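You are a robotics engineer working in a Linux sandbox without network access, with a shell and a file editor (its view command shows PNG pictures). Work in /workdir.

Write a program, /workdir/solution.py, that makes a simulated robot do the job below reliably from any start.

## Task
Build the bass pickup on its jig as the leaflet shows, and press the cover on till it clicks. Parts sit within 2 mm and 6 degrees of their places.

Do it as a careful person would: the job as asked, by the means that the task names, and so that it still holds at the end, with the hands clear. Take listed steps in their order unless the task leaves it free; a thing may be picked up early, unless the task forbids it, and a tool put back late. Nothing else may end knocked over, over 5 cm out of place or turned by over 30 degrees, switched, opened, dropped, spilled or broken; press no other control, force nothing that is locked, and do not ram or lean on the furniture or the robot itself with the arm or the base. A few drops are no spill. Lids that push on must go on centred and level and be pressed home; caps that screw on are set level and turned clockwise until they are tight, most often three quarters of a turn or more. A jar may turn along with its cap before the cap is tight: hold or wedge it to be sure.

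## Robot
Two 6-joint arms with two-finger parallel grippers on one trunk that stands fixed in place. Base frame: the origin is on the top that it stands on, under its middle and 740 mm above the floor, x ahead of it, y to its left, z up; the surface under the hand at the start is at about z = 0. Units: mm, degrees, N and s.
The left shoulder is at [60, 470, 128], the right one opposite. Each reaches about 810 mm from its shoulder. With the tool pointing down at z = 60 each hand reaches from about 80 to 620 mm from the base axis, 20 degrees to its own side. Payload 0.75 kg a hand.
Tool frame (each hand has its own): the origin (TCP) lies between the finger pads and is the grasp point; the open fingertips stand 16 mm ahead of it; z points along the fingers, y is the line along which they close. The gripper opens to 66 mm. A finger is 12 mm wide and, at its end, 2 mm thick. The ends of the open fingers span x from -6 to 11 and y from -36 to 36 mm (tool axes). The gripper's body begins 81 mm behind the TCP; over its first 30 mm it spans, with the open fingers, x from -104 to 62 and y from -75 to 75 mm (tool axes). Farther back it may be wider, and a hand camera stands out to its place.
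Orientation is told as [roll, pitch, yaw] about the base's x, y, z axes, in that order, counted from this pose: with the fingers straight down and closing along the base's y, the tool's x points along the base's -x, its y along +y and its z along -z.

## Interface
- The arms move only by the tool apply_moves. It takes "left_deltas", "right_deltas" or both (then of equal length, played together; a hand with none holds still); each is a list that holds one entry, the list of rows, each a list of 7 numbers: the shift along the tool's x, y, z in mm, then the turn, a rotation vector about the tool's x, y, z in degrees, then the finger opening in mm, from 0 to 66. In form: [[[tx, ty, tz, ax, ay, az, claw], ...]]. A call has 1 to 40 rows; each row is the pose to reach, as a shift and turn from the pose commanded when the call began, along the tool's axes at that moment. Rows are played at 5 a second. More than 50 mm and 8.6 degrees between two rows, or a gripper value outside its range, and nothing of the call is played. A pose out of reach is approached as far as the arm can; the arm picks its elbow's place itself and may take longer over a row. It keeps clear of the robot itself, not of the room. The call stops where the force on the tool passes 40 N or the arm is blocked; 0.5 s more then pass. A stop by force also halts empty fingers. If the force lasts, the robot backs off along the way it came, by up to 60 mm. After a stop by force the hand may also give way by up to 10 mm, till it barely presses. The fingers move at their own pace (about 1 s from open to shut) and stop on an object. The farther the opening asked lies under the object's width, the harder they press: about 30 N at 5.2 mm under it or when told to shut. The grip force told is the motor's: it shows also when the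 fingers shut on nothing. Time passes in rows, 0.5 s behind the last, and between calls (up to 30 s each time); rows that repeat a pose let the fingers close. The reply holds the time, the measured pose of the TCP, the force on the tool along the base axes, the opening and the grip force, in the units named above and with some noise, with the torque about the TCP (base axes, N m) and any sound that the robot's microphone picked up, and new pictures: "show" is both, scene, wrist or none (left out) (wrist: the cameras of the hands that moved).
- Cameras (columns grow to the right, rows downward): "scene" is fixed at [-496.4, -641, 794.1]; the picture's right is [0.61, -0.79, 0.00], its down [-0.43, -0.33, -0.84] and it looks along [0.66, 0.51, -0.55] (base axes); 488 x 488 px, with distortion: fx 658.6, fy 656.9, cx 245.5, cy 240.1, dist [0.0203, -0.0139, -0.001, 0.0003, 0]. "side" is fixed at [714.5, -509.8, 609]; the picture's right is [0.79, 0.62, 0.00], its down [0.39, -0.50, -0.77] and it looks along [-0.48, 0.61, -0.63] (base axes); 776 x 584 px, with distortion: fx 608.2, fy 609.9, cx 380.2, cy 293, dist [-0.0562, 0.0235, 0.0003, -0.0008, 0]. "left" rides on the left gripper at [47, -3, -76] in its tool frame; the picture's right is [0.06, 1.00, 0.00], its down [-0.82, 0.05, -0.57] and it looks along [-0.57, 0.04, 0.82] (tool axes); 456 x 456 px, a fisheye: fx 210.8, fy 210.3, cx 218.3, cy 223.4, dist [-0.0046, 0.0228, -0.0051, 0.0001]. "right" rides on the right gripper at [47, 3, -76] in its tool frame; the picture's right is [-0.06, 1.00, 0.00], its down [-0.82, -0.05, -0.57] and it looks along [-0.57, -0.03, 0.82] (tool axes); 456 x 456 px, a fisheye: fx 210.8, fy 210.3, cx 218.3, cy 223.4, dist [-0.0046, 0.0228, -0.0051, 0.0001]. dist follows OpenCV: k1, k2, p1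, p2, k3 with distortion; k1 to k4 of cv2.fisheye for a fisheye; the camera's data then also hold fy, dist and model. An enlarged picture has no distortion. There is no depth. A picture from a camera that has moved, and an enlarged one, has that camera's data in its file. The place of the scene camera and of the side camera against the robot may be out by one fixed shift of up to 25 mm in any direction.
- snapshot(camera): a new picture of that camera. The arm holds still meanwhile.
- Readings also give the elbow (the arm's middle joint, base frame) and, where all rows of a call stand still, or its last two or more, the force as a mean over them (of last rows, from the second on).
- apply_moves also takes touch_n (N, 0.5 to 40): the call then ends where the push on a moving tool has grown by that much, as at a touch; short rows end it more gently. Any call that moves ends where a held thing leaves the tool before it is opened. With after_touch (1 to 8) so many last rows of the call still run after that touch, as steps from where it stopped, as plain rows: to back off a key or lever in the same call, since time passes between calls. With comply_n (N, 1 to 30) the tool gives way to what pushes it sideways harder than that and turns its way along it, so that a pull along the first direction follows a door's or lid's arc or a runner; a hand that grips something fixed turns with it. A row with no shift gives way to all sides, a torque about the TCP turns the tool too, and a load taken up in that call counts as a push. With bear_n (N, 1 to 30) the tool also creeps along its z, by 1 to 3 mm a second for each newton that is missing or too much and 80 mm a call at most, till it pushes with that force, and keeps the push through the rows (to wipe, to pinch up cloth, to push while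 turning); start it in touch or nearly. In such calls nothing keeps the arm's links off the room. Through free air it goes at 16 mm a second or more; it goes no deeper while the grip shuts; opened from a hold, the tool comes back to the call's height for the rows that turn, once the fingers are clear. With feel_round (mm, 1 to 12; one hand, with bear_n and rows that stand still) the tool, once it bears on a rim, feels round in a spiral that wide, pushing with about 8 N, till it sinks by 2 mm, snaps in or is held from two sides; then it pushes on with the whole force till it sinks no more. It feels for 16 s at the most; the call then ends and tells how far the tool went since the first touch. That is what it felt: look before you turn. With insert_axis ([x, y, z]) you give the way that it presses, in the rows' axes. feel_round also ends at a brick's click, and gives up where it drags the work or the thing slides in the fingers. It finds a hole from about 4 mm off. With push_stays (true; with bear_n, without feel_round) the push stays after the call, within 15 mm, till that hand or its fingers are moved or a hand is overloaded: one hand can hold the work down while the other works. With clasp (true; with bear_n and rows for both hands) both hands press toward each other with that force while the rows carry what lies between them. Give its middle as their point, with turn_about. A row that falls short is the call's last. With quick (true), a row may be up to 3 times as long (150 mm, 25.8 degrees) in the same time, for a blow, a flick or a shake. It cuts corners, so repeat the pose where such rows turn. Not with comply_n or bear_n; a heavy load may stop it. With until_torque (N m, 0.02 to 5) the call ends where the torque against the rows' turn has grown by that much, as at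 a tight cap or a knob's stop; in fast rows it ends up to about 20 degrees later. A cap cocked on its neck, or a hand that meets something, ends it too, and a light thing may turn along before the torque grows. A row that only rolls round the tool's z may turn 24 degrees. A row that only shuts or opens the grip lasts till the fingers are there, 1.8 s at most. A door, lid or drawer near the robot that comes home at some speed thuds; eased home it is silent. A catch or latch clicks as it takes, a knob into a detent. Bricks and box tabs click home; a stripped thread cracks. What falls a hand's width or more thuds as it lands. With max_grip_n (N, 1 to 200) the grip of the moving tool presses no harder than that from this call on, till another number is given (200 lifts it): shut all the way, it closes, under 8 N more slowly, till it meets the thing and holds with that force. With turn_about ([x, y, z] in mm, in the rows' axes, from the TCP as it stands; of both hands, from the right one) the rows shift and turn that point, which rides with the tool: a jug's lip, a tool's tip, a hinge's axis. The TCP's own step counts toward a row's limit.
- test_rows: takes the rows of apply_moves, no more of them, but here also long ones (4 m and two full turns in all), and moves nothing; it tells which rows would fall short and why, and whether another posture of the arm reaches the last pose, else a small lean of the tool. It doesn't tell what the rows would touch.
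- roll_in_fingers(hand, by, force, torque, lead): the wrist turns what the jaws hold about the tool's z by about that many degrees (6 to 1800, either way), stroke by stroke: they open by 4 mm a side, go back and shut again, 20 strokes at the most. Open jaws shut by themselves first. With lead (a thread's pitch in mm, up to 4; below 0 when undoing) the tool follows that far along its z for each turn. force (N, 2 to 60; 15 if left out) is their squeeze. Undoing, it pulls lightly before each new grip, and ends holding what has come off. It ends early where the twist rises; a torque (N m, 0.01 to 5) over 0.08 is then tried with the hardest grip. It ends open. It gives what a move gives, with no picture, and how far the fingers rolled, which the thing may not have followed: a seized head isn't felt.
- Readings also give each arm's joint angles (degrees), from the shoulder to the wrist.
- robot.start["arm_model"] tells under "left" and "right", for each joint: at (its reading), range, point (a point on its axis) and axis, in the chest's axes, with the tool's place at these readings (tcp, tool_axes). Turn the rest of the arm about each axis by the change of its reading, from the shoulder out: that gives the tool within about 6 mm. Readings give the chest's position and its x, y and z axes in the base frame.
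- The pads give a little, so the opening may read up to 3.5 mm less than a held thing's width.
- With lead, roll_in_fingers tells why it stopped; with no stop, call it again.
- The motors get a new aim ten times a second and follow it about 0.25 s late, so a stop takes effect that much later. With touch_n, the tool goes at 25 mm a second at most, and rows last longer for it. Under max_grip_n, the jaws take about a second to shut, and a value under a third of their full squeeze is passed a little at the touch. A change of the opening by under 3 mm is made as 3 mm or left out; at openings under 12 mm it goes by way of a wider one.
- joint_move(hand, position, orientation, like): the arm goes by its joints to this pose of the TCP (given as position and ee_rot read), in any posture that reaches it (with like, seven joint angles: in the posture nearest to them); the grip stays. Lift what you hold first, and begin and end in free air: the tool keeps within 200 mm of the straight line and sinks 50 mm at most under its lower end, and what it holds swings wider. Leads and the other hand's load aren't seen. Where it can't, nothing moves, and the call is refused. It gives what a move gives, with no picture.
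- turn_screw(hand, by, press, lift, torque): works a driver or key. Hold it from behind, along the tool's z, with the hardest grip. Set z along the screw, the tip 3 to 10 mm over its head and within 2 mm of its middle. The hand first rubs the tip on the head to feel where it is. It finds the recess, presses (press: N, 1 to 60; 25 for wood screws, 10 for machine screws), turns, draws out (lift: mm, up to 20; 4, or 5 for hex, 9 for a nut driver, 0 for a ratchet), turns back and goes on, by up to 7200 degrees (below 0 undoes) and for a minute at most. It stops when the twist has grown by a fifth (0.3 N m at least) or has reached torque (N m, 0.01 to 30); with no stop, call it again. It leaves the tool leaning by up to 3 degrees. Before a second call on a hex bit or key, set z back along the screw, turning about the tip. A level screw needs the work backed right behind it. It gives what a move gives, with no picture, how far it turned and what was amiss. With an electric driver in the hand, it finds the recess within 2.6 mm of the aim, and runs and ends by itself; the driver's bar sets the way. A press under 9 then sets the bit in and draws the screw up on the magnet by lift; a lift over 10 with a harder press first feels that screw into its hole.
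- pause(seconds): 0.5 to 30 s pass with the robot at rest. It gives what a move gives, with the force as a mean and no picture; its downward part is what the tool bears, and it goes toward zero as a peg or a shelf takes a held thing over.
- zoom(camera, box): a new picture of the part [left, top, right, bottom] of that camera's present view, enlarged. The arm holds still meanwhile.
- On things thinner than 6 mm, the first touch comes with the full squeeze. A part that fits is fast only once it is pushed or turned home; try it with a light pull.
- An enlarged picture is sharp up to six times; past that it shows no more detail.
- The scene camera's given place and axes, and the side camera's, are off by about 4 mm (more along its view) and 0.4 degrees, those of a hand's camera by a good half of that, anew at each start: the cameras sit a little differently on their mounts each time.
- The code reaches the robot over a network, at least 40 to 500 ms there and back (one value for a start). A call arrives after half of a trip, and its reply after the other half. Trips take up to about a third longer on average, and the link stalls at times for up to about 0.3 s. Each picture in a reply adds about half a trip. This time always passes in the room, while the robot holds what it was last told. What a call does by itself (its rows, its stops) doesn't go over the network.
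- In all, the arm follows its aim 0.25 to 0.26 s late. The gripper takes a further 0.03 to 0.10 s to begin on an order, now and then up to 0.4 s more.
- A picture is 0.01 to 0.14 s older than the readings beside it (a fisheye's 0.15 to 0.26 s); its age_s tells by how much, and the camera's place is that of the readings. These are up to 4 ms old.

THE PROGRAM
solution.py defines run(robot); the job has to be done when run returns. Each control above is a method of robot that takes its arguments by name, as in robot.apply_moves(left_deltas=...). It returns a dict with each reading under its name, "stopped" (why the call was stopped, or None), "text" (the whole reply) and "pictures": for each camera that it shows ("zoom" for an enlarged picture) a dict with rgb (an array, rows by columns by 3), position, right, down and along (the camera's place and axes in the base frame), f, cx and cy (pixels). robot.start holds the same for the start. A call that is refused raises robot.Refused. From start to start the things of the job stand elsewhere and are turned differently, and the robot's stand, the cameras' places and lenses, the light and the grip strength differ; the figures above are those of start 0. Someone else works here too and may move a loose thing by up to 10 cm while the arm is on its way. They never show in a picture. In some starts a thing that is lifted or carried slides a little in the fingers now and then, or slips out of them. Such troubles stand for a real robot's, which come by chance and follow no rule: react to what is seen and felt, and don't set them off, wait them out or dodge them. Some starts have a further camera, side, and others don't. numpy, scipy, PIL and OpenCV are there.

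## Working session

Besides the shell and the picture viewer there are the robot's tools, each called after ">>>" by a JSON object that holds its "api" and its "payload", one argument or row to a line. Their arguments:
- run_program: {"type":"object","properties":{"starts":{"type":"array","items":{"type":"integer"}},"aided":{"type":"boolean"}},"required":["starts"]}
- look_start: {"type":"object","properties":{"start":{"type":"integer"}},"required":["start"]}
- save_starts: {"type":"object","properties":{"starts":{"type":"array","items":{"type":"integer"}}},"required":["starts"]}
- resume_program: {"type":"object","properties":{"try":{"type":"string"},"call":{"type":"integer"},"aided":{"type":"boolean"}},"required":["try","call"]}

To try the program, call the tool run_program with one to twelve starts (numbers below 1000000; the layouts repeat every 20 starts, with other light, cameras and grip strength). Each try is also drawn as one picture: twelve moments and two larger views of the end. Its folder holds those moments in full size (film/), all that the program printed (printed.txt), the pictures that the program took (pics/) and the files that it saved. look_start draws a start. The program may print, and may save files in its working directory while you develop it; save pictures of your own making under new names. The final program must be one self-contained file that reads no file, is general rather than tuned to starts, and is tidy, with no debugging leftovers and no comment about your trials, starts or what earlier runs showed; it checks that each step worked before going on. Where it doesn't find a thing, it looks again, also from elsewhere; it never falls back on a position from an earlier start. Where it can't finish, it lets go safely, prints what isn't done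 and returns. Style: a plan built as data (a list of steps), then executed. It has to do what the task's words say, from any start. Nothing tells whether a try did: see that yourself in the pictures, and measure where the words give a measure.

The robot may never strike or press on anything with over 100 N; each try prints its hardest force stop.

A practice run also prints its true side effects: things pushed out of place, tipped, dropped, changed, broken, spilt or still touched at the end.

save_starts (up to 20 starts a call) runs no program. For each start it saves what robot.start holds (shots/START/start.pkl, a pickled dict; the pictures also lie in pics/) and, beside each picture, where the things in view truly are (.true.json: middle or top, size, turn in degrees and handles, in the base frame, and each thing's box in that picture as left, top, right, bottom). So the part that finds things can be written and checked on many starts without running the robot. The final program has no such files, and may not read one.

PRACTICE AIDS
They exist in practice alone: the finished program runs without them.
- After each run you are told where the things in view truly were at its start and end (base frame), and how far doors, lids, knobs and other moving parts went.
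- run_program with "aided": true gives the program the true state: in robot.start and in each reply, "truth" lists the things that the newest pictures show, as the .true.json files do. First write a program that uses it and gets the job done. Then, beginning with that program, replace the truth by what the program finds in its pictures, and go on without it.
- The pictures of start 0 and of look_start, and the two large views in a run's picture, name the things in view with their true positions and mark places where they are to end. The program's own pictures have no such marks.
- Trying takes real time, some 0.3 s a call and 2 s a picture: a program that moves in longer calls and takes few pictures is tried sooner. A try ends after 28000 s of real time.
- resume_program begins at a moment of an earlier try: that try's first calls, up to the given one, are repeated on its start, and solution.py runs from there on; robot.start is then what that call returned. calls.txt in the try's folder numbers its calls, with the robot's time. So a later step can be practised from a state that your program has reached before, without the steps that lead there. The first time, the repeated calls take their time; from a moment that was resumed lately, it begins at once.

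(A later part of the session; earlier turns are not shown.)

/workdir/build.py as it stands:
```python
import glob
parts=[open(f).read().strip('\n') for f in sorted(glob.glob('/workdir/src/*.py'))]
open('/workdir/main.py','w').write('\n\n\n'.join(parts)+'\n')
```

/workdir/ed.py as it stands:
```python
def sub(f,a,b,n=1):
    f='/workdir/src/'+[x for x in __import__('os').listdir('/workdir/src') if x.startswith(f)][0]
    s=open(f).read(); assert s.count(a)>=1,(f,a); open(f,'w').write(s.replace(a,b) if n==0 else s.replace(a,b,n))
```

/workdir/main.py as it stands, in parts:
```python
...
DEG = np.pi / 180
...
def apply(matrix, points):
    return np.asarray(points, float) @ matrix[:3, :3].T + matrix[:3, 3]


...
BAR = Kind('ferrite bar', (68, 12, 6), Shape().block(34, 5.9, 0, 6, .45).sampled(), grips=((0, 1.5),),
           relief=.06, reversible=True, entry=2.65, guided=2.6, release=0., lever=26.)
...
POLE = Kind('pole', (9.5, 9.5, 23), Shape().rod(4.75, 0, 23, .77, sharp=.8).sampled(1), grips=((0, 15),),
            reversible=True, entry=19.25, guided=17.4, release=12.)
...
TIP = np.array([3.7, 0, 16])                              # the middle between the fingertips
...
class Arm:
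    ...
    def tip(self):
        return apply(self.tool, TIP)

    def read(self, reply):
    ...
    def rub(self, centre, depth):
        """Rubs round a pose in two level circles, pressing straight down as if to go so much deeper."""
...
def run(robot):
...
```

```bash
cd /workdir; cat src/h_*.py src/i_*.py
```

```text
# ---------------------------------------------------------------- surveying the bench

def zigzag(xs, ys):
    return [(x, y) for k, y in enumerate(ys) for x in xs[::(-1) ** k]]


SURVEY = zigzag((150, 250, 350, 430), (290, 180, 70)) + zigzag((140, 240, 340, 440), (-40, -130, -220, -310))
WIDER_SURVEY = (zigzag((100, 200, 300, 400, 500), (350, 240, 130, 30))
                + zigzag((80, 180, 280, 380, 480), (-30, -140, -250, -360)))
STOCK = {BLOCK: 1, BOARD: 1, PLATE: 1, COVER: 1, COIL: 2, BAR: 1, POLE: 8}


def overviews(bench, places, turned=0.):
    """Enlarged pictures from straight above these places."""
    views = []
    for x, y in places:
        options = []
        for arm, yaw, height in itertools.product(bench.arms, (0, -35, 35, -70, 70, 180), (200, 240)):
            tool = tool_pose((0, 0, 0), yaw + turned)
            tool = shift(*(x, y, height) - (tool @ arm.mount)[:3, 3]) @ tool
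            rolling = np.linalg.norm(delta(arm.tool, tool)[3:])
            cost = bench.strain(arm, tool) + abs(yaw) / 10 + rolling / 20 + height / 5 + 15 * (arm.side * y < 0)
            options.append((cost, arm, tool))
        cost, arm, tool = min(options, key=lambda item: item[0])
        if cost < 120:
            bench.travel(arm, tool)
            views.append(arm.enlarge(np.array([0, -.88]), .75))
    return views


@dataclass(frozen=True, eq=False)
class Lie:
    """One way in which a kind of thing may lie, and what it then looks like from above."""
    kind: Kind
    rest: np.ndarray   # its pose when it lies so at the origin
    step: int          # the steps, in degrees, in which it is looked for
    lifts: tuple       # how far over what lies under its middle its underside may be
    spots: list        # places on its top that, like their mirror images, have this colour:
    tint: tuple        # the logarithms of red and of blue over green, and how far they may be off
    shade: tuple       # the least and the most green


def on_side(kind, **axis):
    return shift(z=kind.size[1] / 2) @ turn(**axis) @ shift(z=-kind.size[2] / 2)


FLAT, GREY, WOOD = np.eye(4), (0, 0, .17), (.22, -.28, .25)
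LIES = (Lie(BLOCK, FLAT, 4, (0,), [(80, 68, 14)], WOOD, (30, 255)),
        Lie(BOARD, FLAT, 4, (0,), [(80, 64, 8)], WOOD, (30, 255)),
        Lie(PLATE, FLAT, 3, (0, 8), [(26, 17, 2)], (.17, -.75, .33), (50, 255)),
        Lie(COVER, FLAT, 4, (0, 8), [(19, 0, 22)], (.04, -.2, .2), (110, 255)),
        Lie(COIL, FLAT, 4, (-6, 0, 8), [(19, 6, 13)], GREY, (15, 170)),
        Lie(COIL, on_side(COIL, x=90), 4, (0,), [(22, 1.5, 21)], (.58, -.6, .27), (15, 255)),
        Lie(BAR, FLAT, 4, (0, 8), [(22, 2, 6)], GREY, (10, 150)),
        Lie(BAR, on_side(BAR, x=90), 4, (0,), [(22, .5, 12)], GREY, (10, 150)),
        Lie(POLE, FLAT, 180, (-8, 0), [(1.3, 1.3, 23)], GREY, (45, 255)),
        Lie(POLE, on_side(POLE, y=90), 10, (0,), [(7, .8, 9.5), (3, 2.6, 8.7)], GREY, (45, 255)))


def looks_right(views, lie, at):
    """The share of the pictures in which a thing has its colour there, and its surroundings another."""
    spots = np.vstack([np.multiply(lie.spots, (*signs, 1)) for signs in QUADRANTS])
    extent = np.abs(Thing(lie.kind, lie.rest).corners()).max(0)
    around = np.c_[outline(*extent[:2] + 5, 5, 2), np.full(12, extent[2] / 2)]
    votes = []
    for view in views:
        placed = [apply(inv(view.pose) @ at @ inv(lie.rest), points) for points in (spots, around)]
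        placed = [points[view.shows(points)] for points in placed]
        if min(map(len, placed)):
            inside, outside = (sample(view.rgb, view.project(points)[None])[0] for points in placed)
            logs = np.log(inside + 10.)
            tinted = np.linalg.norm(logs[:, ::2] - logs[:, 1:2] - lie.tint[:2], axis=1) < lie.tint[2]
            tinted |= (inside[:, 0] > 250) & (lie.kind is COIL)  # copper glints white
            lit = (inside[:, 1] >= lie.shade[0]) & (inside[:, 1] <= lie.shade[1])
            contrast = np.log(outside + 10.) - np.median(logs[tinted & lit] if (tinted & lit).any() else logs, axis=0)
            alike = (np.ptp(contrast, axis=1) < .13) & (np.abs(contrast[:, 1]) < .3)
            votes.append(min(len(lie.spots) * np.mean(tinted & lit), 1) * np.clip(1.4 - 3 * alike.mean(), 0, 1))
    return np.sum(votes) / max(len(votes), 1.5)


class Sweep:
    """The edges that several pictures agree on, on level planes at one height after another."""

    def __init__(self, views):
        nadirs = np.array([view.pose[:2, 3] for view in views])
        self.corner = np.floor(nadirs.min(0) - 170)
        self.size = [fft.next_fast_len(int(side)) for side in np.ptp(nadirs, axis=0)[::-1] + 342]
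        self.views, self.spectra = views, {}

    def spectrum(self, height):
        if height not in self.spectra:
            total, count = np.zeros(self.size, np.complex64), np.zeros(self.size, np.float32)
            for view in self.views:
                column, row = (view.pose[:2, 3] - 170 - self.corner).astype(int)
                low = self.corner + (column, row)
                image, valid = top_view(view, view.image, height, (low, low + 340), 1)
                window = np.s_[row:row + 340, column:column + 340]
                total[window] += edge_field(image, .8).view(np.complex64)[..., 0] * valid
                count[window] += valid
            self.spectra[height] = fft.fft2(total / np.maximum(count + .3, 2.3))
        return self.spectra[height]

    def floor(self, things):
        """The height of what a thing would lie on, for each pixel."""
        heights = np.zeros(self.size, np.uint8)
        tops = [apply(thing.pose, top) for thing in things for top in thing.kind.shape.tops
                if np.ptp(top, axis=0).max() > 30 and tilt(thing.pose) < 4]
        for top in sorted(tops, key=lambda ring: ring[:, 2].mean()):
            cv2.fillConvexPoly(heights, np.int32(np.round(top[:, :2] - self.corner)), round(top[:, 2].mean()))
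        return heights

    def candidates(self, lie, things):
        """The poses in which a thing that lies so suits the edges best, with their merits."""
        shape = lie.kind.shape
        slants = (0, -65, -40, 40, 65) if lie.kind is POLE and tilt(lie.rest) > 45 else (0,)
        i = np.unique(np.hstack([shape.seen_from(apply(inv(lie.rest) @ turn(x=slant), 1e4 * UP)) for slant in slants]))
        points = apply(lie.rest, shape.points[i])
        run = shape.directions[i] @ lie.rest[:2, :3].T @ (1, 1j)
        usual = np.median(points[:, 2])
        weights = shape.weights[i] * (np.abs(points[:, 2] - usual) < 5) * (np.abs(run) > .5)
        floor, feet = self.floor(things), {}
        for height, lift in itertools.product(np.unique(floor).tolist(), lie.lifts):
            if lift >= 0 or height == BLOCK.size[2]:
                feet[height + lift] = feet.get(height + lift, False) | (floor == height)
        best, yaws, heights = np.zeros((3, *self.size), np.float32)
        for yaw in range(0, 180, lie.step):
            kernel = stamp(points[:, :2] @ turn(z=yaw)[:2, :2].T,
                           -run ** 2 * np.exp(2j * yaw * DEG) * weights / weights.sum(), 1)
            wanted, half = fft.fft2(kernel, self.size).conj(), len(kernel) // 2
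            for foot, allowed in feet.items():
                merit = fft.ifft2(self.spectrum(2 * round((foot + usual) / 2)) * wanted).real
                merit = np.roll(merit, (half, half), (0, 1))
                better = allowed & (merit > best)
                best[better], yaws[better], heights[better] = merit[better], yaw, foot
        peaks = np.argwhere((best >= cv2.dilate(best, np.ones((9, 9)))) & (best > .13))
        return [(best[peak], shift(*self.corner + peak[::-1], heights[peak]) @ turn(z=yaws[peak]) @ lie.rest)
                for peak in sorted(map(tuple, peaks), key=lambda peak: -best[peak])[:250]]


def in_the_clear(bench, thing):
    """Whether a thing could be there without lying inside the leaflet's stand or a known thing."""
    half = np.array(thing.kind.size) / 2
    core = apply(thing.pose, np.linspace(-1, 1, 9)[:, None] * half * np.where(half == half.max(), .85, 0) + half * UP)
    if bench.leaflet is not None and leaflet_distance(bench.leaflet, core.mean(0)[None])[0] < 8:
        return False
    if thing.kind is POLE:
        return all(other.distance(np.vstack([core[4:], core[4:] + 6 * UP])).min() > (4 if other.kind is POLE else 1.5) for other in bench.things)
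    return all(other.distance(core).min() > 1.5 for other in bench.things)


def trust(bench, thing):
    """A factor that shrinks each time a closer look has found no such thing there."""
    return .4 ** sum(other.kind is thing.kind
                     and np.linalg.norm(other.middle - thing.middle) < 4 + thing.kind.size[0] / 3
                     for other in bench.vacant)


def recognise(bench, views):
    """Adds what the pictures show to the things on the bench, till the stock is complete."""
    sweeps = [Sweep(own) for own in ([view for view in views if view.arm == arm.hand] for arm in bench.arms) if own]
    for kind, count in STOCK.items():
        if bench.count(kind) >= count:
            continue
        supports = [thing for thing in bench.things
                    if thing.kind in (BLOCK, BOARD) or bench.dropped and (thing.host or thing is bench.jig)]
        found = []
        for sweep, lie in itertools.product(sweeps, [lie for lie in LIES if lie.kind is kind]):
            clear = (item for item in sweep.candidates(lie, supports) if in_the_clear(bench, Thing(kind, item[1])))
            found += [(merit * looks_right(sweep.views, lie, at), sweep.views, lie, at)
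                      for merit, at in itertools.islice(clear, 8 + 4 * count)]
        for score, own, lie, at in sorted(found, key=lambda item: -item[0] * trust(bench, Thing(kind, item[3]))):
            thing = Thing(kind, at)
            if score > .12 and in_the_clear(bench, thing):
                dbg('found', kind.name, score, thing.middle, tilt(at), bench.count(kind) < count, *[at] * hasattr(bench, 'test'))  #DBG
                if bench.count(kind) < count:
                    if kind is not POLE:
                        spread = (4, 4, 0, 0, 0, 3) if kind in (BLOCK, BOARD) else kind.spread(4, 4, 3, 1, 3, 3)
                        thing.pose, _ = fit(own, kind.shape, at, spread, (4, 3, 2, 1.5), frame=at @ inv(lie.rest))
                    bench.things.append(thing)


def survey(bench):
    """Finds all loose things anew, each time from other places."""
    places = WIDER_SURVEY if bench.surveys % 3 == 2 else SURVEY
    views = overviews(bench, places, (0, 25, -25)[bench.surveys % 3])
    bench.surveys += 1
    bench.things = [thing for thing in bench.things if thing.host or thing is bench.jig]
    recognise(bench, views)
    bench.stale = False
    keep(bench, 'survey', views)  #DBG
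# ---------------------------------------------------------------- planning how a part is moved

@dataclass
class Hold:
    """One way for an arm to hold a part."""
    arm: Arm
    tool: np.ndarray   # the tool's pose in the part's frame
    width: float
    cost: float


@dataclass
class Move:
    """A hold with the pose in which the part is taken and the one in which it is put down."""
    hold: Hold
    start: np.ndarray
    opening: float
    cost: float
    goal: np.ndarray = None
    final: bool = False   # whether the goal is the part's seat


def spins(kind, at):
    """The poses, the same way up, in which a part looks as it does in this one."""
    return [at @ turn(z=angle) for angle in range(0, 360, 30 if kind is POLE else 180)]


def like_poses(kind, at):
    flipped = at @ shift(z=kind.size[2]) @ turn(y=180)
    return spins(kind, at) + (spins(kind, flipped) if kind.reversible else [])


def stands_on_edge(thing):
    return thing.kind is not POLE and abs(thing.pose[2, 1]) > .75


def tipped(kind):
    """A part on one long edge, from where it falls flat."""
    return shift(y=kind.size[1] / 2) @ turn(x=-45) @ shift(y=-kind.size[1] / 2)


def rest_for(kind, tool):
    """How a part is put down by a tool that has this pose in the part's frame."""
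    if abs(tool[2, 1]) > .7:
        return tipped(kind)
    return on_side(kind, y=-90) if tool[2, 2] > -.35 else FLAT


def holds(bench, kind, on_edge=False):
    frame, grips, width = FLAT, kind.grips, kind.size[1]
    if on_edge:
        frame, grips, width = inv(on_side(kind, x=-90)), [(0, max(width - 6, width * .7))], kind.size[2]
    leans = {lean: .15 * abs(lean) + .1 * max(lean, 0) for lean in range(-30, 31, 10)}
    if kind is POLE:
        leans.update({-50: 10, -45: 10, 40: 10, 45: 10, 90: 8})
    return [Hold(arm, frame @ tool_pose((x, 0, z), 0, lean), width, leans[lean] + .4 * abs(x) + 3 * (rank > 0))
            for arm, lean, (rank, (x, z)) in itertools.product(bench.arms, leans, enumerate(grips))]


def crowding(bench, thing, tool, opening):
    """What speaks against having the fingers there, opened so far."""
    room = bench.room(apply(tool, finger_points(opening)), [thing])
    return np.interp(room, (-2.5, -1, 1, 3), (100, 40, 8, 0))


def ways_to_take(bench, thing):
    """The moves, as yet without a goal, by which a part can be picked up, the easiest first."""
    moves = []
    for hold, start in itertools.product(holds(bench, thing.kind, stands_on_edge(thing)),
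                                         like_poses(thing.kind, thing.pose)):
        tool = start @ hold.tool
        if tool[2, 2] > -.6 or abs(tool[2, 1]) > .45:
            continue
        cost = hold.cost + bench.strain(hold.arm, tool)
        if cost < 100:
            cost += sum(15 for other in bench.awkward if np.linalg.norm(delta(other, tool)) < 12)
            extra, gap = min((crowding(bench, thing, tool, hold.width + 2 * gap) + 2 * (5 - gap), gap)
                             for gap in (5, 3.5, 2.5))
            moves.append(Move(hold, start, hold.width + 2 * gap, cost + extra))
    return sorted(moves, key=lambda move: move.cost)


def way_to_seat(bench, hold, kind, seat):
    """The cost of bringing a part so held to a seat, and the like pose of the seat that is easiest."""
    return min(((bench.strain(hold.arm, raised(goal @ hold.tool, kind.entry + 5)), goal)
                for goal in spins(kind, seat)), key=lambda item: item[0])


def free_spots(bench, thing, near):
    """Poses flat on the table with room all round, the nearest first."""
    a, b = np.array(thing.kind.size[:2]) / 2
    ground = np.array(list(itertools.product(np.linspace(-a, a, 7), (-b - 8, 0, b + 8), [4])))
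    places = sorted(itertools.product(range(120, 440, 30), range(-360, 361, 30)),
                    key=lambda place: np.hypot(*place - near[:2]))
    for place in places:
        if bench.room(np.array([[*place, 4]]), [thing], table=-50) > b + 26:
            spots = [shift(*place) @ turn(z=yaw) for yaw in range(0, 360, 30)]
            yield from (spot for spot in spots if bench.room(apply(spot, ground), [thing], table=-50) > 18)


def direct_moves(bench, takes, kind, seat):
    """Moves that bring a part right to its seat; those that cannot be the best are left out."""
    least = 100
    for take in takes:
        if take.hold.tool[2, 2] < -.85 and take.cost < least:
            cost, goal = way_to_seat(bench, take.hold, kind, seat)
            least = min(least, take.cost + cost)
            yield replace(take, cost=take.cost + cost, goal=goal, final=True)


def stopovers(bench, takes, thing, seat):
    """Moves to free spots, with the cost of going on from there to the seat counted in."""
    kind, least = thing.kind, 200
    lasts = [min(((hold.cost + way_to_seat(bench, hold, kind, seat)[0], hold) for hold in holds(bench, kind)
                  if hold.arm is arm and hold.cost < 8), key=lambda item: item[0]) for arm in bench.arms]
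    least_last = min(cost for cost, _ in lasts)

    def onward(arm, spot, rest):
        if tilt(rest) > 80:  # a pole that is laid down is stood up next, by a hand that leans one way and then the other
            return sum(bench.strain(arm, spot @ tool_pose((0, 0, z), 0, lean)) for z, lean in ((5, -45), (15, 45)))
        return min(cost + bench.strain(last.arm, spot @ turn(z=yaw) @ last.tool)
                   for (cost, last), yaw in itertools.product(lasts, (0, 180))) - least_last

    rests = [rest_for(kind, take.hold.tool) for take in takes]
    options = sorted(((take.cost + least_last + (65 if tilt(rest) > 80 else 25), take, rest)
                      for take, rest in zip(takes, rests)), key=lambda option: option[0])[:5]
    spots = itertools.islice(free_spots(bench, thing, (thing.middle + seat[:3, 3]) / 2), 600)
    for rank, spot in enumerate(spots):
        hopeful = [(cost + rank / 40, take, rest) for cost, take, rest in options if cost + rank / 40 < least]
        if not hopeful:
            return
        for cost, take, rest in hopeful:
            cost += bench.strain(take.hold.arm, spot @ rest @ take.hold.tool)
            if cost < least:
                cost += onward(take.hold.arm, spot, rest)
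            if cost < least:
                least = cost
                yield replace(take, cost=cost, goal=spot @ rest)


def plan_move(bench, thing, seat):
    """The move that brings a part to its seat or, if that is easier, to a free spot on the way."""
    takes = ways_to_take(bench, thing)
    moves = list(direct_moves(bench, takes, thing.kind, seat))
    if all(move.cost > 30 for move in moves):
        moves += stopovers(bench, takes, thing, seat)
    best = min(moves, key=lambda move: move.cost, default=None)
    if best is None or best.cost > 160:
        bench.forget(thing)
        raise Setback(f'no arm can get at the {thing.kind.name}')
    dbg('PLAN', thing.kind.name, best.hold.arm.hand, 'cost', best.cost, 'final', best.final, 'tool', delta(DOWN, best.hold.tool @ shift(*TIP)), 'open', best.opening, 'from', thing.middle, 'to', best.goal[:3, 3])  #DBG
    return best
```

```bash
cd /workdir; cat src/j_*.py src/k_*.py
```

```text
# ---------------------------------------------------------------- taking a part and putting it down

def is_plausible(bench, view, thing):
    """Whether a fitted part rests on something and, if it is a pole, is as grey as steel."""
    on_work = np.linalg.norm((thing.middle - bench.jig.middle)[:2]) < 110
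    if not -6 < thing.corners()[:, 2].min() < (60 if on_work else 23):
        return False
    if thing.kind is not POLE:
        return True
    lie, at = min(itertools.product(LIES[-2:], like_poses(POLE, thing.pose)),
                  key=lambda pair: tilt(pair[1] @ inv(pair[0].rest)))
    return looks_right([view], replace(lie, tint=(0, 0, .28), shade=(0, 255)), at) > .1


def fit_loose(view, thing, others):
    """The pose of a loose part in a close picture, and the share of its edges that were found."""
    kind, frame = thing.kind, shift(*thing.middle)
    if kind is POLE:
        lying = abs(thing.pose[2, 2]) < .7
        starts = hunt(view, kind.shape, thing.pose, 9, (-8, 0, 8) if lying else (0,), others, frame, count=9)
        return best_fit([view], kind.shape, [thing.pose] + starts, (5, 5, .3, .2, .2, 8 * lying),
                        others=others, frame=frame, reaches=(2, 1.5, .8, .5))
    starts = hunt(view, kind.shape, thing.pose, 22, (-4, 0, 4), others, frame)
    at, quality = best_fit([view], kind.shape, starts, kind.spread(8, 8, 1.5, 1.5, 1.5, 4), others=others, frame=frame)
    if quality > .7:
        return at, quality
    centre = thing.pose @ shift(z=kind.size[2] / 2)
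    for roll, pitch in itertools.product((-8, 0, 8), (-16, -8, 0, 8, 16)):
        guess = centre @ turn(roll, pitch) @ inv(centre) @ thing.pose
        starts += hunt(view, kind.shape, guess, 22, (0,), others, frame, count=2)
    leaning = best_fit([view], kind.shape, starts, (12, 12, 5, 8, 8, 5), others=others, frame=frame,
                       reaches=(4, 3, 2, 1.5, .8, .5))
    return leaning if leaning[1] > quality + (.3 if kind is BAR else .05) else (at, quality)


def measure(bench, arm, thing):
    """Looks closely at a loose part and corrects its pose; tells whether it was about there."""
    kind, others = thing.kind, bench.others(thing)
    view = arm.look(thing.corners(), 14 if kind is POLE else 22)
    keep(None, 'measure', view, thing, others)  #DBG
    at, quality = fit_loose(view, thing, others)
    dbg('measure', kind.name, quality, delta(thing.pose, at) if quality else '')  #DBG
    show(view, (kind.shape, at if quality else thing.pose, others), tag='measure')  #DBG
    if quality < (.45 if kind in (POLE, BAR) else .58) or not is_plausible(bench, view, Thing(kind, at)):
        bench.disown(thing)
        raise Setback(f'the {kind.name} is not where it was seen')
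    change = np.linalg.norm(delta(thing.pose, at).reshape(2, 3), axis=1).max()
    thing.pose = at
    return change < 7


def clear_above(thing, tool, gap):
    """The tool raised till the fingertips are so far above the part's middle section."""
    half = np.array(thing.kind.size) / 2
    top = thing.middle[2] + np.abs(thing.pose[2, :3]) @ np.minimum(half, (12, 99, 99))
    return raised(tool, top + gap - apply(tool, TIP)[2])


def approach(bench, thing, seat):
    """Brings a hand over a part; gives the move that suits the part as it is seen from there."""
    for _ in range(3):
        move = plan_move(bench, thing, seat)
        arm, thing.pose = move.hold.arm, move.start
        tool = clear_above(thing, thing.pose @ move.hold.tool, 24)
        if tool[2, 2] > -.8:
            closing = heading(tool @ turn(z=90)) - 90
            tool, _ = bench.easiest(arm, [tool_pose(apply(tool, TIP), closing, lean) for lean in (-5, -20, -30)])
        arm.opening = OPEN
        bench.travel(arm, tool)
        if measure(bench, arm, thing):
            break
    return move


def take(bench, thing, move):
    """Picks up the part that the hand is over."""
    arm, tool = move.hold.arm, thing.pose @ move.hold.tool
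    arm.opening = move.opening
    bench.travel(arm, clear_above(thing, tool, 7))
    arm.settle(clear_above(thing, tool, 5), 1.2, 2.5)
    arm.settle(tool, .9, .8, 6, 5)
    dbg('at grasp', delta(tool, arm.tool))  #DBG
    if arm.tip[2] - apply(tool, TIP)[2] < 3:
        arm.grip(0., 7)
    dbg('closed', arm.width, delta(tool, arm.tool))  #DBG
    if not move.hold.width - 4 < arm.width < move.hold.width + 1.5:
        bench.awkward.append(tool)
        if arm.width < 2.5:
            bench.disown(thing)
        arm.grip(move.opening)
        raise Setback(f'the fingers did not get the {thing.kind.name}')
    centred = inv(arm.tool) @ thing.pose
    arm.load, arm.held = thing, shift(y=-apply(centred, (0, 0, thing.kind.size[2] / 2))[1]) @ centred
    arm.move(raised(arm.tool, 30), pace=6)


def sight_held(arm, view, others=(), radius=0.):
    """Corrects the pose of the part in the fingers by a picture; tells whether it was made out."""
    kind, start, pads = arm.load.kind, view.tool @ arm.held, view.tool @ shift(*TIP - 4 * UP)
    slight = (radius if kind.relief == 1 else 0, (-4, 0, 4), kind.spread(2, .7, 2, 1, 4, 1))
    for radius, turns, spread in (slight, (10, range(-24, 25, 4), (3, .7, 3, 1, 4, 1))):
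        starts = hunt(view, kind.shape, start, radius, turns, others, pads, (0, 2, 4)) if radius else []
        at, quality = best_fit([view], kind.shape, [start] + starts, spread, frame=pads,
                               others=others, reaches=(1.5, 1, .6, .4))
        dbg(' held', quality, delta(start, at), 'f', view.focal[0])  #DBG
        if quality > .5:
            arm.held, arm.load.pose = inv(view.tool) @ at, at
            return True
    show(view, (kind.shape, at, others), tag='badheld')  #DBG
    return False


def let_go(arm):
    """Opens the fingers a little and draws them off the part."""
    arm.grip(min(arm.width + 9, OPEN))
    arm.load = None
    back = arm.tool @ shift(z=-10) if abs(arm.tool[2, 1]) > .5 else raised(arm.tool, 10)
    arm.move(back, raised(back, 25), pace=6)
    arm.grip(OPEN, 3)


def put_down(bench, arm, goal):
    """Sets the held part down on the table."""
    thing = arm.load
    bench.travel(arm, raised(goal @ inv(arm.held), 25))
    seen = sight_held(arm, arm.look(Thing(thing.kind, arm.tool @ arm.held).corners()), radius=3)
    arm.settle(raised(goal @ inv(arm.held), 4), 3., 1., 3)
    arm.move(raised(goal @ inv(arm.held), -1), pace=2.5, free=False)
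    thing.pose = goal @ inv(tipped(thing.kind)) if 20 < tilt(goal) < 70 else goal
    let_go(arm)
    if not seen:
        bench.forget(thing)
        raise Setback(f'the {thing.kind.name} was put down unseen')


def put_aside(bench, arm):
    """Sets the held part down on the nearest free spot that suits the arm."""
    rest = rest_for(arm.load.kind, inv(arm.held))
    goals = [spot @ rest for spot in itertools.islice(free_spots(bench, arm.load, arm.tip), 400)]
    put_down(bench, arm, min(goals, key=lambda goal: bench.strain(arm, goal @ inv(arm.held))
                             + np.linalg.norm(goal[:3, 3] - arm.tip) / 30))


def clear_hands(bench):
    """Gets both hands empty and above the things, whatever they were doing."""
    for arm in bench.arms:
        if arm.load is not None:
            arm.grip(0., 7)
            if arm.width < 2.5:
                bench.forget(arm.load)
                arm.load, bench.dropped = None, True
        if arm.tip[2] < 60 or arm.adrift:
            arm.move(bench.lifted(arm, arm.tool), pace=8, free=False)
        if arm.adrift:
            arm.jump(arm.tool)
        if arm.load is not None:
            put_aside(bench, arm)
        arm.opening = OPEN
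# ---------------------------------------------------------------- seating a part

class JigMoved(Setback):
    """The jig is not where it was last seen."""


def sight_work(bench, views, host, radius=0., others=()):
    """Corrects the pose of the jig with all that is on it, and then that of the host alone."""
    jig, shape, others = bench.jig, bench.work(), list(others)
    starts = [jig.pose] + (hunt(views[-1], shape, jig.pose, radius, (-2, 0, 2), others, count=2) if radius else [])
    at, quality = best_fit(views, shape, starts, (3, 3, 1, .5, .5, 2), others=others,
                           reaches=(3, 1.5, .8, .5) if radius else (1.5, .8, .5))
    dbg(' work', quality, delta(jig.pose, at))  #DBG
    if quality < .4:
        show(views[-1], (shape, at, others), tag='badwork')  #DBG
        raise JigMoved('the jig is not where it was')
    jig.pose = at
    if host is not jig:
        at, quality = fit(views, host.kind.shape, host.host.pose @ host.seat, (.5, .5, .1, .05, .05, .4),
                          (1, .6, .4), others + bench.others(host))
        dbg(' host', quality, delta(host.host.pose @ host.seat, at))  #DBG
        host.pose = at


def find_work(bench, arm):
    """Finds the jig again after it was moved."""
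    bench.jig.pose = facing(level(search_jig(bench, arm)), bench.jig.pose)


def sight(bench, arm, host, seat, radius=0.):
    """Looks at the held part and at its seat; gives how far the one is from the other."""
    kind = arm.load.kind
    arm.load.pose = arm.tool @ arm.held
    wide = [arm.look(bench.jig.corners(), 0)] if radius else []
    entering = Thing(kind, host.pose @ seat @ shift(z=kind.entry))
    view = arm.look(np.vstack([arm.load.corners(), entering.corners()]), 18)
    if not sight_held(arm, view, [(host.kind.shape, host.pose)] * (kind is POLE), min(radius, 3)):
        raise Setback(f'the {kind.name} cannot be made out in the fingers')
    sight_work(bench, [view] + wide, host, radius, [(kind.shape, arm.load.pose)])
    off = delta(host.pose @ seat, arm.load.pose)
    show(view, (kind.shape, arm.load.pose, [(host.kind.shape, host.pose)] * (kind is POLE)), (bench.work(), bench.jig.pose, [(kind.shape, arm.load.pose)]), tag='sight')  #DBG
    dbg('sight', off, 'F', arm.force)  #DBG
    return off


def is_guided(kind, off):
    """Whether a part that is so far from its seat has entered its guides."""
    return off[2] < kind.guided and (np.abs(off[:2]) < ((2, .9) if kind is BAR else 3.5)).all()


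def over(arm, host, seat, height):
    """The tool's pose that holds the part so high above its seat."""
    return host.pose @ seat @ shift(z=height) @ inv(arm.held)


def enter_guides(bench, arm, host, seat):
    """Lines the held part up, lowers it, and rubs it round if it lands on a rim; tells whether it is in."""
    kind = arm.load.kind
    for _ in range(3):
        arm.settle(over(arm, host, seat, kind.entry + 4), 1., 1.5, 3)
        if np.hypot(*sight(bench, arm, host, seat)[:2]) < 1.5:
            break
    arm.move(over(arm, host, seat, kind.entry - 4.5), pace=2.5, free=False)
    off, aside = sight(bench, arm, host, seat), np.zeros(2)
    for depth in (6, 8, 10):
        if is_guided(kind, off):
            break
        arm.rub(over(arm, host, seat @ shift(*aside), kind.entry), depth)
        off = sight(bench, arm, host, seat)
        aside -= .7 * off[:2].clip(-2, 2)
    return is_guided(kind, off)


def seat_part(bench, arm, host, seat):
    """Brings the held part down into its guides on the host and lets it go."""
    kind = arm.load.kind

    def arrive():
        bench.travel(arm, over(arm, host, seat, max(kind.entry + 14, 28)))
        sight(bench, arm, host, seat, 10)

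    try:
        arrive()
    except JigMoved:
        find_work(bench, arm)
        arrive()
    if not any(enter_guides(bench, arm, host, seat) for _ in range(4)):
        raise Setback(f'the {kind.name} does not go onto its seat')
    dbg('IN', kind.name)  #DBG
    fingers = finger_points(arm.width + 4)
    for height in np.arange(kind.release, kind.guided - 2, .5):
        if bench.room(apply(over(arm, host, seat, height), fingers), [arm.load]) > 1:
            break
    dbg('release', height)  #DBG
    arm.move(over(arm, host, seat, height), pace=2.5, free=False)
    arm.load.pose = host.pose @ seat
    let_go(arm)


def slanting_view(bench, arm, kind, host, seat, swings):
    """A picture of a seat from aslant, taken with the hand swung round it by the easiest of these angles."""
    due = Thing(kind, host.pose @ seat)
    eye = due.middle + 140 * UP + 95 * unit(arm.tool[:3, 0] * (1, 1, 0))
    tool = shift(*eye - (arm.tool @ arm.mount)[:3, 3] - due.middle) @ arm.tool
    tools = [bench.lifted(arm, shift(*due.middle) @ turn(z=swing) @ tool, 78) for swing in swings]
    tool, strain = bench.easiest(arm, tools)
    if strain < 40:
        bench.travel(arm, tool)
    view = arm.look(np.vstack([due.corners(), host.corners() if kind is not PLATE else due.corners()]), 15)
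    sight_work(bench, [view], host, 4, [(kind.shape, due.pose)])
    return view


def inspect(bench, arm, thing, host, seat):
    """Looks for a part on its seat or above it; gives how far off it is, or None if it is not there."""
    kind = thing.kind
    views = [slanting_view(bench, arm, kind, host, seat, [0])]
    if kind is BAR:  # its height shows only from two sides
        before = bench.jig.pose
        views.append(slanting_view(bench, arm, kind, host, seat, [80, -80, 55, -55]))
        views[0].pose = bench.jig.pose @ inv(before) @ views[0].pose
    due, others = host.pose @ seat, bench.others(thing)
    keep(None, 'inspect', views, Thing(kind, due), others)  #DBG
    slants = (0,) if kind is POLE else (0, -5, 5)
    starts = [due @ shift(z=height) @ turn(y=slant)
              for height, slant in itertools.product(np.arange(0, kind.entry + 1, 3), slants) if height or not slant]
    spread = (.3, .3, 12, 1, 1, .01) if kind is POLE else (1, 1, 5, 3, 3, 1)
    fits = [fit(views, kind.shape, start, spread, (2, 1.5, .8, .5), others) for start in starts]
    at, quality = max(fits, key=lambda item: item[1] - .004 * abs(delta(due, item[0])[2]))
    for k, view in enumerate(views): show(view, (kind.shape, at, others), tag='check%d' % k)  #DBG
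    dbg('CHECK', kind.name, quality, delta(due, at))  #DBG
    if quality < .45 or delta(due, at)[2] < (-1.5 if kind is POLE else -3):
        return None
    thing.pose = at
    return delta(due, at)


def is_home(kind, off):
    return np.abs(off[:2]).max() < 1.9 and off[2] < {COVER: 2.6, POLE: 3.2}.get(kind, 1.9) and np.abs(off[3:]).max() < 4


def fingertips_on(bench, thing, host, arms, along=0.):
    """Brings closed fingertips just over a place on a part's top; gives the arm and its pose there."""
    def top():
        return apply(thing.pose, (along, 0, 2 if thing.kind is PLATE else thing.kind.size[2]))

    def cost(arm, yaw, lean):
        tool = tool_pose(top(), yaw, lean)
        return (bench.strain(arm, tool) + .5 * abs(lean) + .5 * max(lean, 0) + 10 * arms.index(arm)
                + np.linalg.norm(delta(arm.tool, tool)[3:]) / 60)

    arm, yaw, lean = min(itertools.product(arms, range(0, 360, 30), (0, -10, -20, -30)), key=lambda way: cost(*way))
    arm.opening = 0.
    bench.travel(arm, raised(tool_pose(top(), yaw, lean), 25))
    on_jig = inv(bench.jig.pose) @ thing.pose
    sight_work(bench, [arm.look(bench.jig.corners(), 0)], host, 10, [] if thing.host else [(thing.kind.shape, thing.pose)])
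    thing.pose = bench.jig.pose @ on_jig
    tool = tool_pose(top(), yaw, lean)
    arm.settle(raised(tool, 5), 1., 2., 3)
    return arm, tool


def nudge_down(bench, arm, thing, host, seat):
    """Pushes on the higher end of a part that has stuck on its way down, and lifts the hand off it again."""
    off = delta(host.pose @ seat, thing.pose)
    along = -np.sign(off[4]) * thing.kind.lever * (abs(off[4]) > 1.5)
    proud = off[2] - along * off[4] * DEG
    arms = sorted(bench.arms, key=lambda other: other is not arm)
    arm, tool = fingertips_on(bench, thing, host, arms, along)
    arm.move(raised(tool, -min(proud + 4, 16)), pace=2.5, free=False)
    arm.move(raised(tool, 30), pace=6)
    arm.grip(OPEN)
    return arm


def make_sure(bench, arm, thing, host, seat):
    """Checks a part that was let go over its seat, helps it down, and counts it as built in."""
    for nudges_left in (2, 1, 0):
        off = inspect(bench, arm, thing, host, seat)
        if off is None:
            bench.forget(thing)
            bench.dropped = True
            break
        if is_home(thing.kind, off):
            thing.host, thing.seat, thing.place = host, seat, seat @ twist(off * [1, 1, 0, 0, 0, 1])
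            return
        if not nudges_left or np.abs(off[:2]).max() > 2.5:
            break
        arm = nudge_down(bench, arm, thing, host, seat)
    raise Setback(f'the {thing.kind.name} does not lie on its seat')
```

```bash
cd /workdir; cat src/l_*.py; cat devrun.py; cat ed.py; cat lg.sh
```

```text
# ---------------------------------------------------------------- the job

def build_in(bench, kind, host_kind, host_number, seat):
    """Fetches a part of this kind and seats it on a part that is built in already."""
    host = bench.built(host_kind)[host_number]
    if bench.stale or not bench.loose(kind):
        survey(bench)
    if not bench.loose(kind):
        raise Setback(f'no loose {kind.name} is to be seen')
    thing = min(bench.loose(kind), key=lambda part: np.linalg.norm(part.middle - host.middle))
    for _ in range(4):
        move = approach(bench, thing, host.pose @ seat)
        arm = move.hold.arm
        keep(bench, 'take')  #DBG
        take(bench, thing, move)
        if move.final:
            spin = turn(z=heading(inv(host.pose @ seat) @ move.goal))
            seat_part(bench, arm, host, seat @ spin)
            return make_sure(bench, arm, thing, host, seat)
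        put_down(bench, arm, move.goal)
    raise Setback(f'the {kind.name} cannot be brought to its seat')


def press_home(bench):
    """Presses on the middle of the cover, ever harder, till it clicks."""
    cover = bench.built(COVER)[0]
    try:
        arm, tool = fingertips_on(bench, cover, cover.host, bench.arms)
    except JigMoved:
        find_work(bench, bench.arms[0])
        raise
    arm.move(raised(tool, -4), pace=2.5, free=False)
    for depth in range(8, 48, 3):
        arm.push(raised(tool, -depth))
        dbg('press', depth, arm.tip - apply(tool, TIP), arm.force, arm.reply.get('heard'))  #DBG
        if arm.reply.get('heard'):
            break
    heard = arm.reply.get('heard')
    arm.push(raised(tool, 2))
    arm.move(raised(tool, 35), pace=6)
    if not heard:
        raise Setback('the cover did not click')


def stand_clear(bench):
    for arm in bench.arms:
        bench.park(arm)


@dataclass(frozen=True)
class Step:
    title: str
    action: object
    arguments: tuple = ()


PLAN = [
    Step('getting the hands ready', get_ready),
    Step('finding the jig', calibrate),
    Step('baseplate on the jig', build_in, (PLATE, JIG, 0, shift(z=26))),
    Step('ferrite bar between the lugs', build_in, (BAR, PLATE, 0, shift(z=2))),
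    *[Step(f'coil {number + 1} on its pins', build_in, (COIL, PLATE, 0, shift(0, y, 8.25)))
      for number, y in enumerate(COIL_ROWS)],
    *[Step(f'pole {slot + 1} in coil {number + 1}', build_in, (POLE, COIL, number, shift(x, 0, -6.25)))
      for number in range(2) for slot, x in enumerate(POLE_SLOTS)],
    Step('cover over the coils', build_in, (COVER, PLATE, 0, shift(z=2))),
    Step('pressing the cover home', press_home),
]
FINISH = Step('taking the hands clear', stand_clear)


def carry_out(bench, step, attempts=6):
    """Tries a step, each time beginning with empty hands; tells whether it got done."""
    for _ in range(attempts):
        try:
            clear_hands(bench)
            step.action(bench, *step.arguments)
            return True
        except (Setback, bench.robot.Refused) as setback:
            print(f'{step.title}: {setback}')
            dbg('SETBACK', step.title, setback)  #DBG
    return False


def run(robot):
    bench = Bench(robot)
    steps = list(PLAN)
    while steps and carry_out(bench, steps[0]):
        dbg('DONE', steps[0].title)  #DBG
        steps.pop(0)
        keep(bench, 'step', len(PLAN) - len(steps))  #DBG
    carry_out(bench, FINISH)
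    if steps:
        print('Not done:', '; '.join(step.title for step in steps))
    else:
        print('The pickup is built and its cover has clicked home.')
import pickle,sys,time,traceback,numpy as np,cv2
sys.path.insert(0,'/workdir')
import main as M
np.set_printoptions(precision=2,suppress=True,linewidth=200)
def slim(r):
    r=dict(r)
    if 'pictures' in r: r['pictures']={k:{a:b for a,b in p.items()} for k,p in r['pictures'].items()}
    return r
class Rec:
    def __init__(s,robot):
        s.robot=robot;s.start=robot.start;s.Refused=robot.Refused;s.n=0;s.t=0;s.f=open('rec.pkl','wb');pickle.dump(slim(robot.start),s.f)
        s.truth=robot.start.get('truth',[])
    def __getattr__(s,name):
        def call(**k):
            r=getattr(s.robot,name)(**k);s.n+=1;s.t=r.get('t',s.t)
            pickle.dump((name,k,slim(r)),s.f)
            if r.get('truth'): s.truth=r['truth']
            if r.get('stopped') or 'sound' in r.get('text','') or 'click' in r.get('text',''): dbg('!!',r.get('stopped'),[l for l in r['text'].split('\n') if not l.startswith(('left_','right_','chest'))])
            return r
        return call
R=[None];LOG=[None];FITS=[]
def dbg(*a):
    print('[%d %.0fs]'%(R[0].n,R[0].t),*[np.round(x,2) if isinstance(x,float) else x for x in a],file=LOG[0],flush=True)
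def show(view,*items,tag=''):
    im=cv2.resize(view.rgb[...,::-1],None,fx=1.5,fy=1.5,interpolation=cv2.INTER_CUBIC).copy()
    for (shape,at,others),col in zip(items,[(255,0,255),(0,255,255),(0,0,255),(255,255,0)]*9):
        for p in view.edges(shape,at,others)[1]: cv2.circle(im,tuple(np.round(((p+.5)*1.5-.5)*16).astype(int)),10,col,-1,cv2.LINE_AA,4)
    cv2.imwrite('o%04d_%s.jpg'%(R[0].n,tag),im)
MOV=[]
def dbg2(*a): pickle.dump((R[0].n,)+a,MOV[0]);MOV[0].flush()
M.dbg2=dbg2;M.dbg=dbg;M.show=show
def start(robot):
    R[0]=Rec(robot);LOG[0]=open('dbg.txt','w');MOV[:]=[open('mov.pkl','wb')];return R[0]
def save_state(bench,name,extra=None):
    arms=[{k:v for k,v in a.__dict__.items() if k not in('robot','reply')} for a in bench.arms]
    pickle.dump((arms,{k:v for k,v in bench.__dict__.items() if k not in('robot','arms')},extra),open(name,'wb'))
def true_things(bench,truth):
    K={'brass baseplate':M.PLATE,'ferrite bar':M.BAR,'copper coil':M.COIL,'steel pole':M.POLE,'pickup cover':M.COVER,'pole block':M.BLOCK,'shell board':M.BOARD}
    for t in truth:
        if t['name'] in K and t['tilt']==0:
            k=K[t['name']];bench.things.append(M.Thing(k,M.shift(*t['centre'][:2],t['foot_top_z'][0])@M.turn(z=t['yaw']+(90 if k in(M.BLOCK,M.BOARD) else 0))))
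        if 'leaflet' in t['name']: bench.leaflet=M.shift(*t['centre'][:2])@M.turn(z=t['yaw']+90)@M.shift(-96.5)
def load_state(robot,name):
    arms,rest,extra=pickle.load(open(name,'rb'))
    b=M.Bench.__new__(M.Bench);b.__dict__.update(rest);b.robot=robot;b.arms=[]
    for d in arms:
        a=M.Arm.__new__(M.Arm);a.__dict__.update(d);a.robot=robot;a.reply=robot.start;b.arms.append(a)
    kinds={k.name:k for k in vars(M).values() if isinstance(k,M.Kind)}
    for t in b.things: t.kind=kinds[t.kind.name]
    return b,extra
def keep(bench,tag,*extra):
    n=R[0].n
    import copy
    def lean(v):
        if isinstance(v,M.View): v=copy.copy(v);v.__dict__.pop('image',None)
        if isinstance(v,list): v=[lean(x) for x in v]
        if isinstance(v,M.Thing): v=(v.kind.name,v.pose)
        if isinstance(v,tuple) and len(v)==2 and isinstance(v[0],M.Shape): v=([k.name for k in KINDS if k.shape is v[0]][0],v[1])
        return v
    extra=[lean(e) for e in extra]
    if bench is None: pickle.dump(extra,open('k%04d_%s.pkl'%(n,tag),'wb'));return
    b=copy.copy(bench);b.glances=[]
    save_state(b,'s%04d_%s.pkl'%(n,tag),extra)
KINDS=[k for k in vars(M).values() if isinstance(k,M.Kind)]
KIND={k.name:k for k in KINDS}
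M.Kind.__reduce__=lambda s:(kind_named,(s.name,))
def kind_named(n): return KIND[n]
def revive(v):
    v.image=cv2.GaussianBlur(np.sqrt(v.rgb.astype(np.float32)+8)*16,(0,0),.7);return v
M.keep=keep
def sub(f,a,b,n=1):
    f='/workdir/src/'+[x for x in __import__('os').listdir('/workdir/src') if x.startswith(f)][0]
    s=open(f).read(); assert s.count(a)>=1,(f,a); open(f,'w').write(s.replace(a,b) if n==0 else s.replace(a,b,n))
#!/bin/bash
# lg.sh run from to
grep -v -E "  work|  host|found|  held" runs/$1/dbg.txt | awk -F'[[ ]' -v a=$2 -v b=$3 '$2>=a && $2<=b' | cut -c1-${4:-170}
```

```bash
cd /workdir; cp -r src src_023; python - <<'E'
from ed import sub
sub('k_', "spread = (.3, .3, 12, 1, 1, .01) if kind is POLE else (1, 1, 5, 3, 3, 1)",
 "spread = {POLE: (.3, .3, 12, 1, 1, .01), BAR: (1, 1, 5, .5, 3, 1)}.get(kind, (1, 1, 5, 3, 3, 1))")
sub('j_', "if arm.tip[2] - apply(tool, TIP)[2] < 3:", "if arm.tip[2] - apply(tool, TIP)[2] < 4:")
sub('d_', '''    def rub(self, centre, depth):
        """Rubs round a pose in two level circles, pressing straight down as if to go so much deeper."""''',
'''    def rub(self, centre, depth, radii):
        """Rubs round a pose in level circles, pressing straight down as if to go so much deeper."""''')
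sub('d_', "spiral = np.repeat([.7, 1.3], 13) * np.exp(np.arange(26) * 30j * DEG)", "spiral = np.repeat(radii, 13) * np.exp(np.arange(13 * len(radii)) * 30j * DEG)")
sub('k_', "for depth in (6, 8, 10):", "for depth, radii in ((6, (.7, 1.3)), (5, (1.3, 2)), (4, (2, 2.7))):")
sub('k_', "kind.entry), depth)", "kind.entry), depth, radii)")
E
cat > final.py <<'E'
import subprocess
subprocess.run(['python','/workdir/build.py'])
lines=[l for l in open('/workdir/main.py').read().split('\n') if not l.rstrip().endswith('#DBG')]
open('/workdir/clean.py','w').write('\n'.join(lines))
E
python final.py; python -m pyflakes clean.py; python -c "import clean"; awk 'length>120' clean.py | wc -l; wc clean.py; cp clean.py solution.py
```

```text
3
 1855 11123 88036 clean.py
python3.13: No module named pyflakes
```

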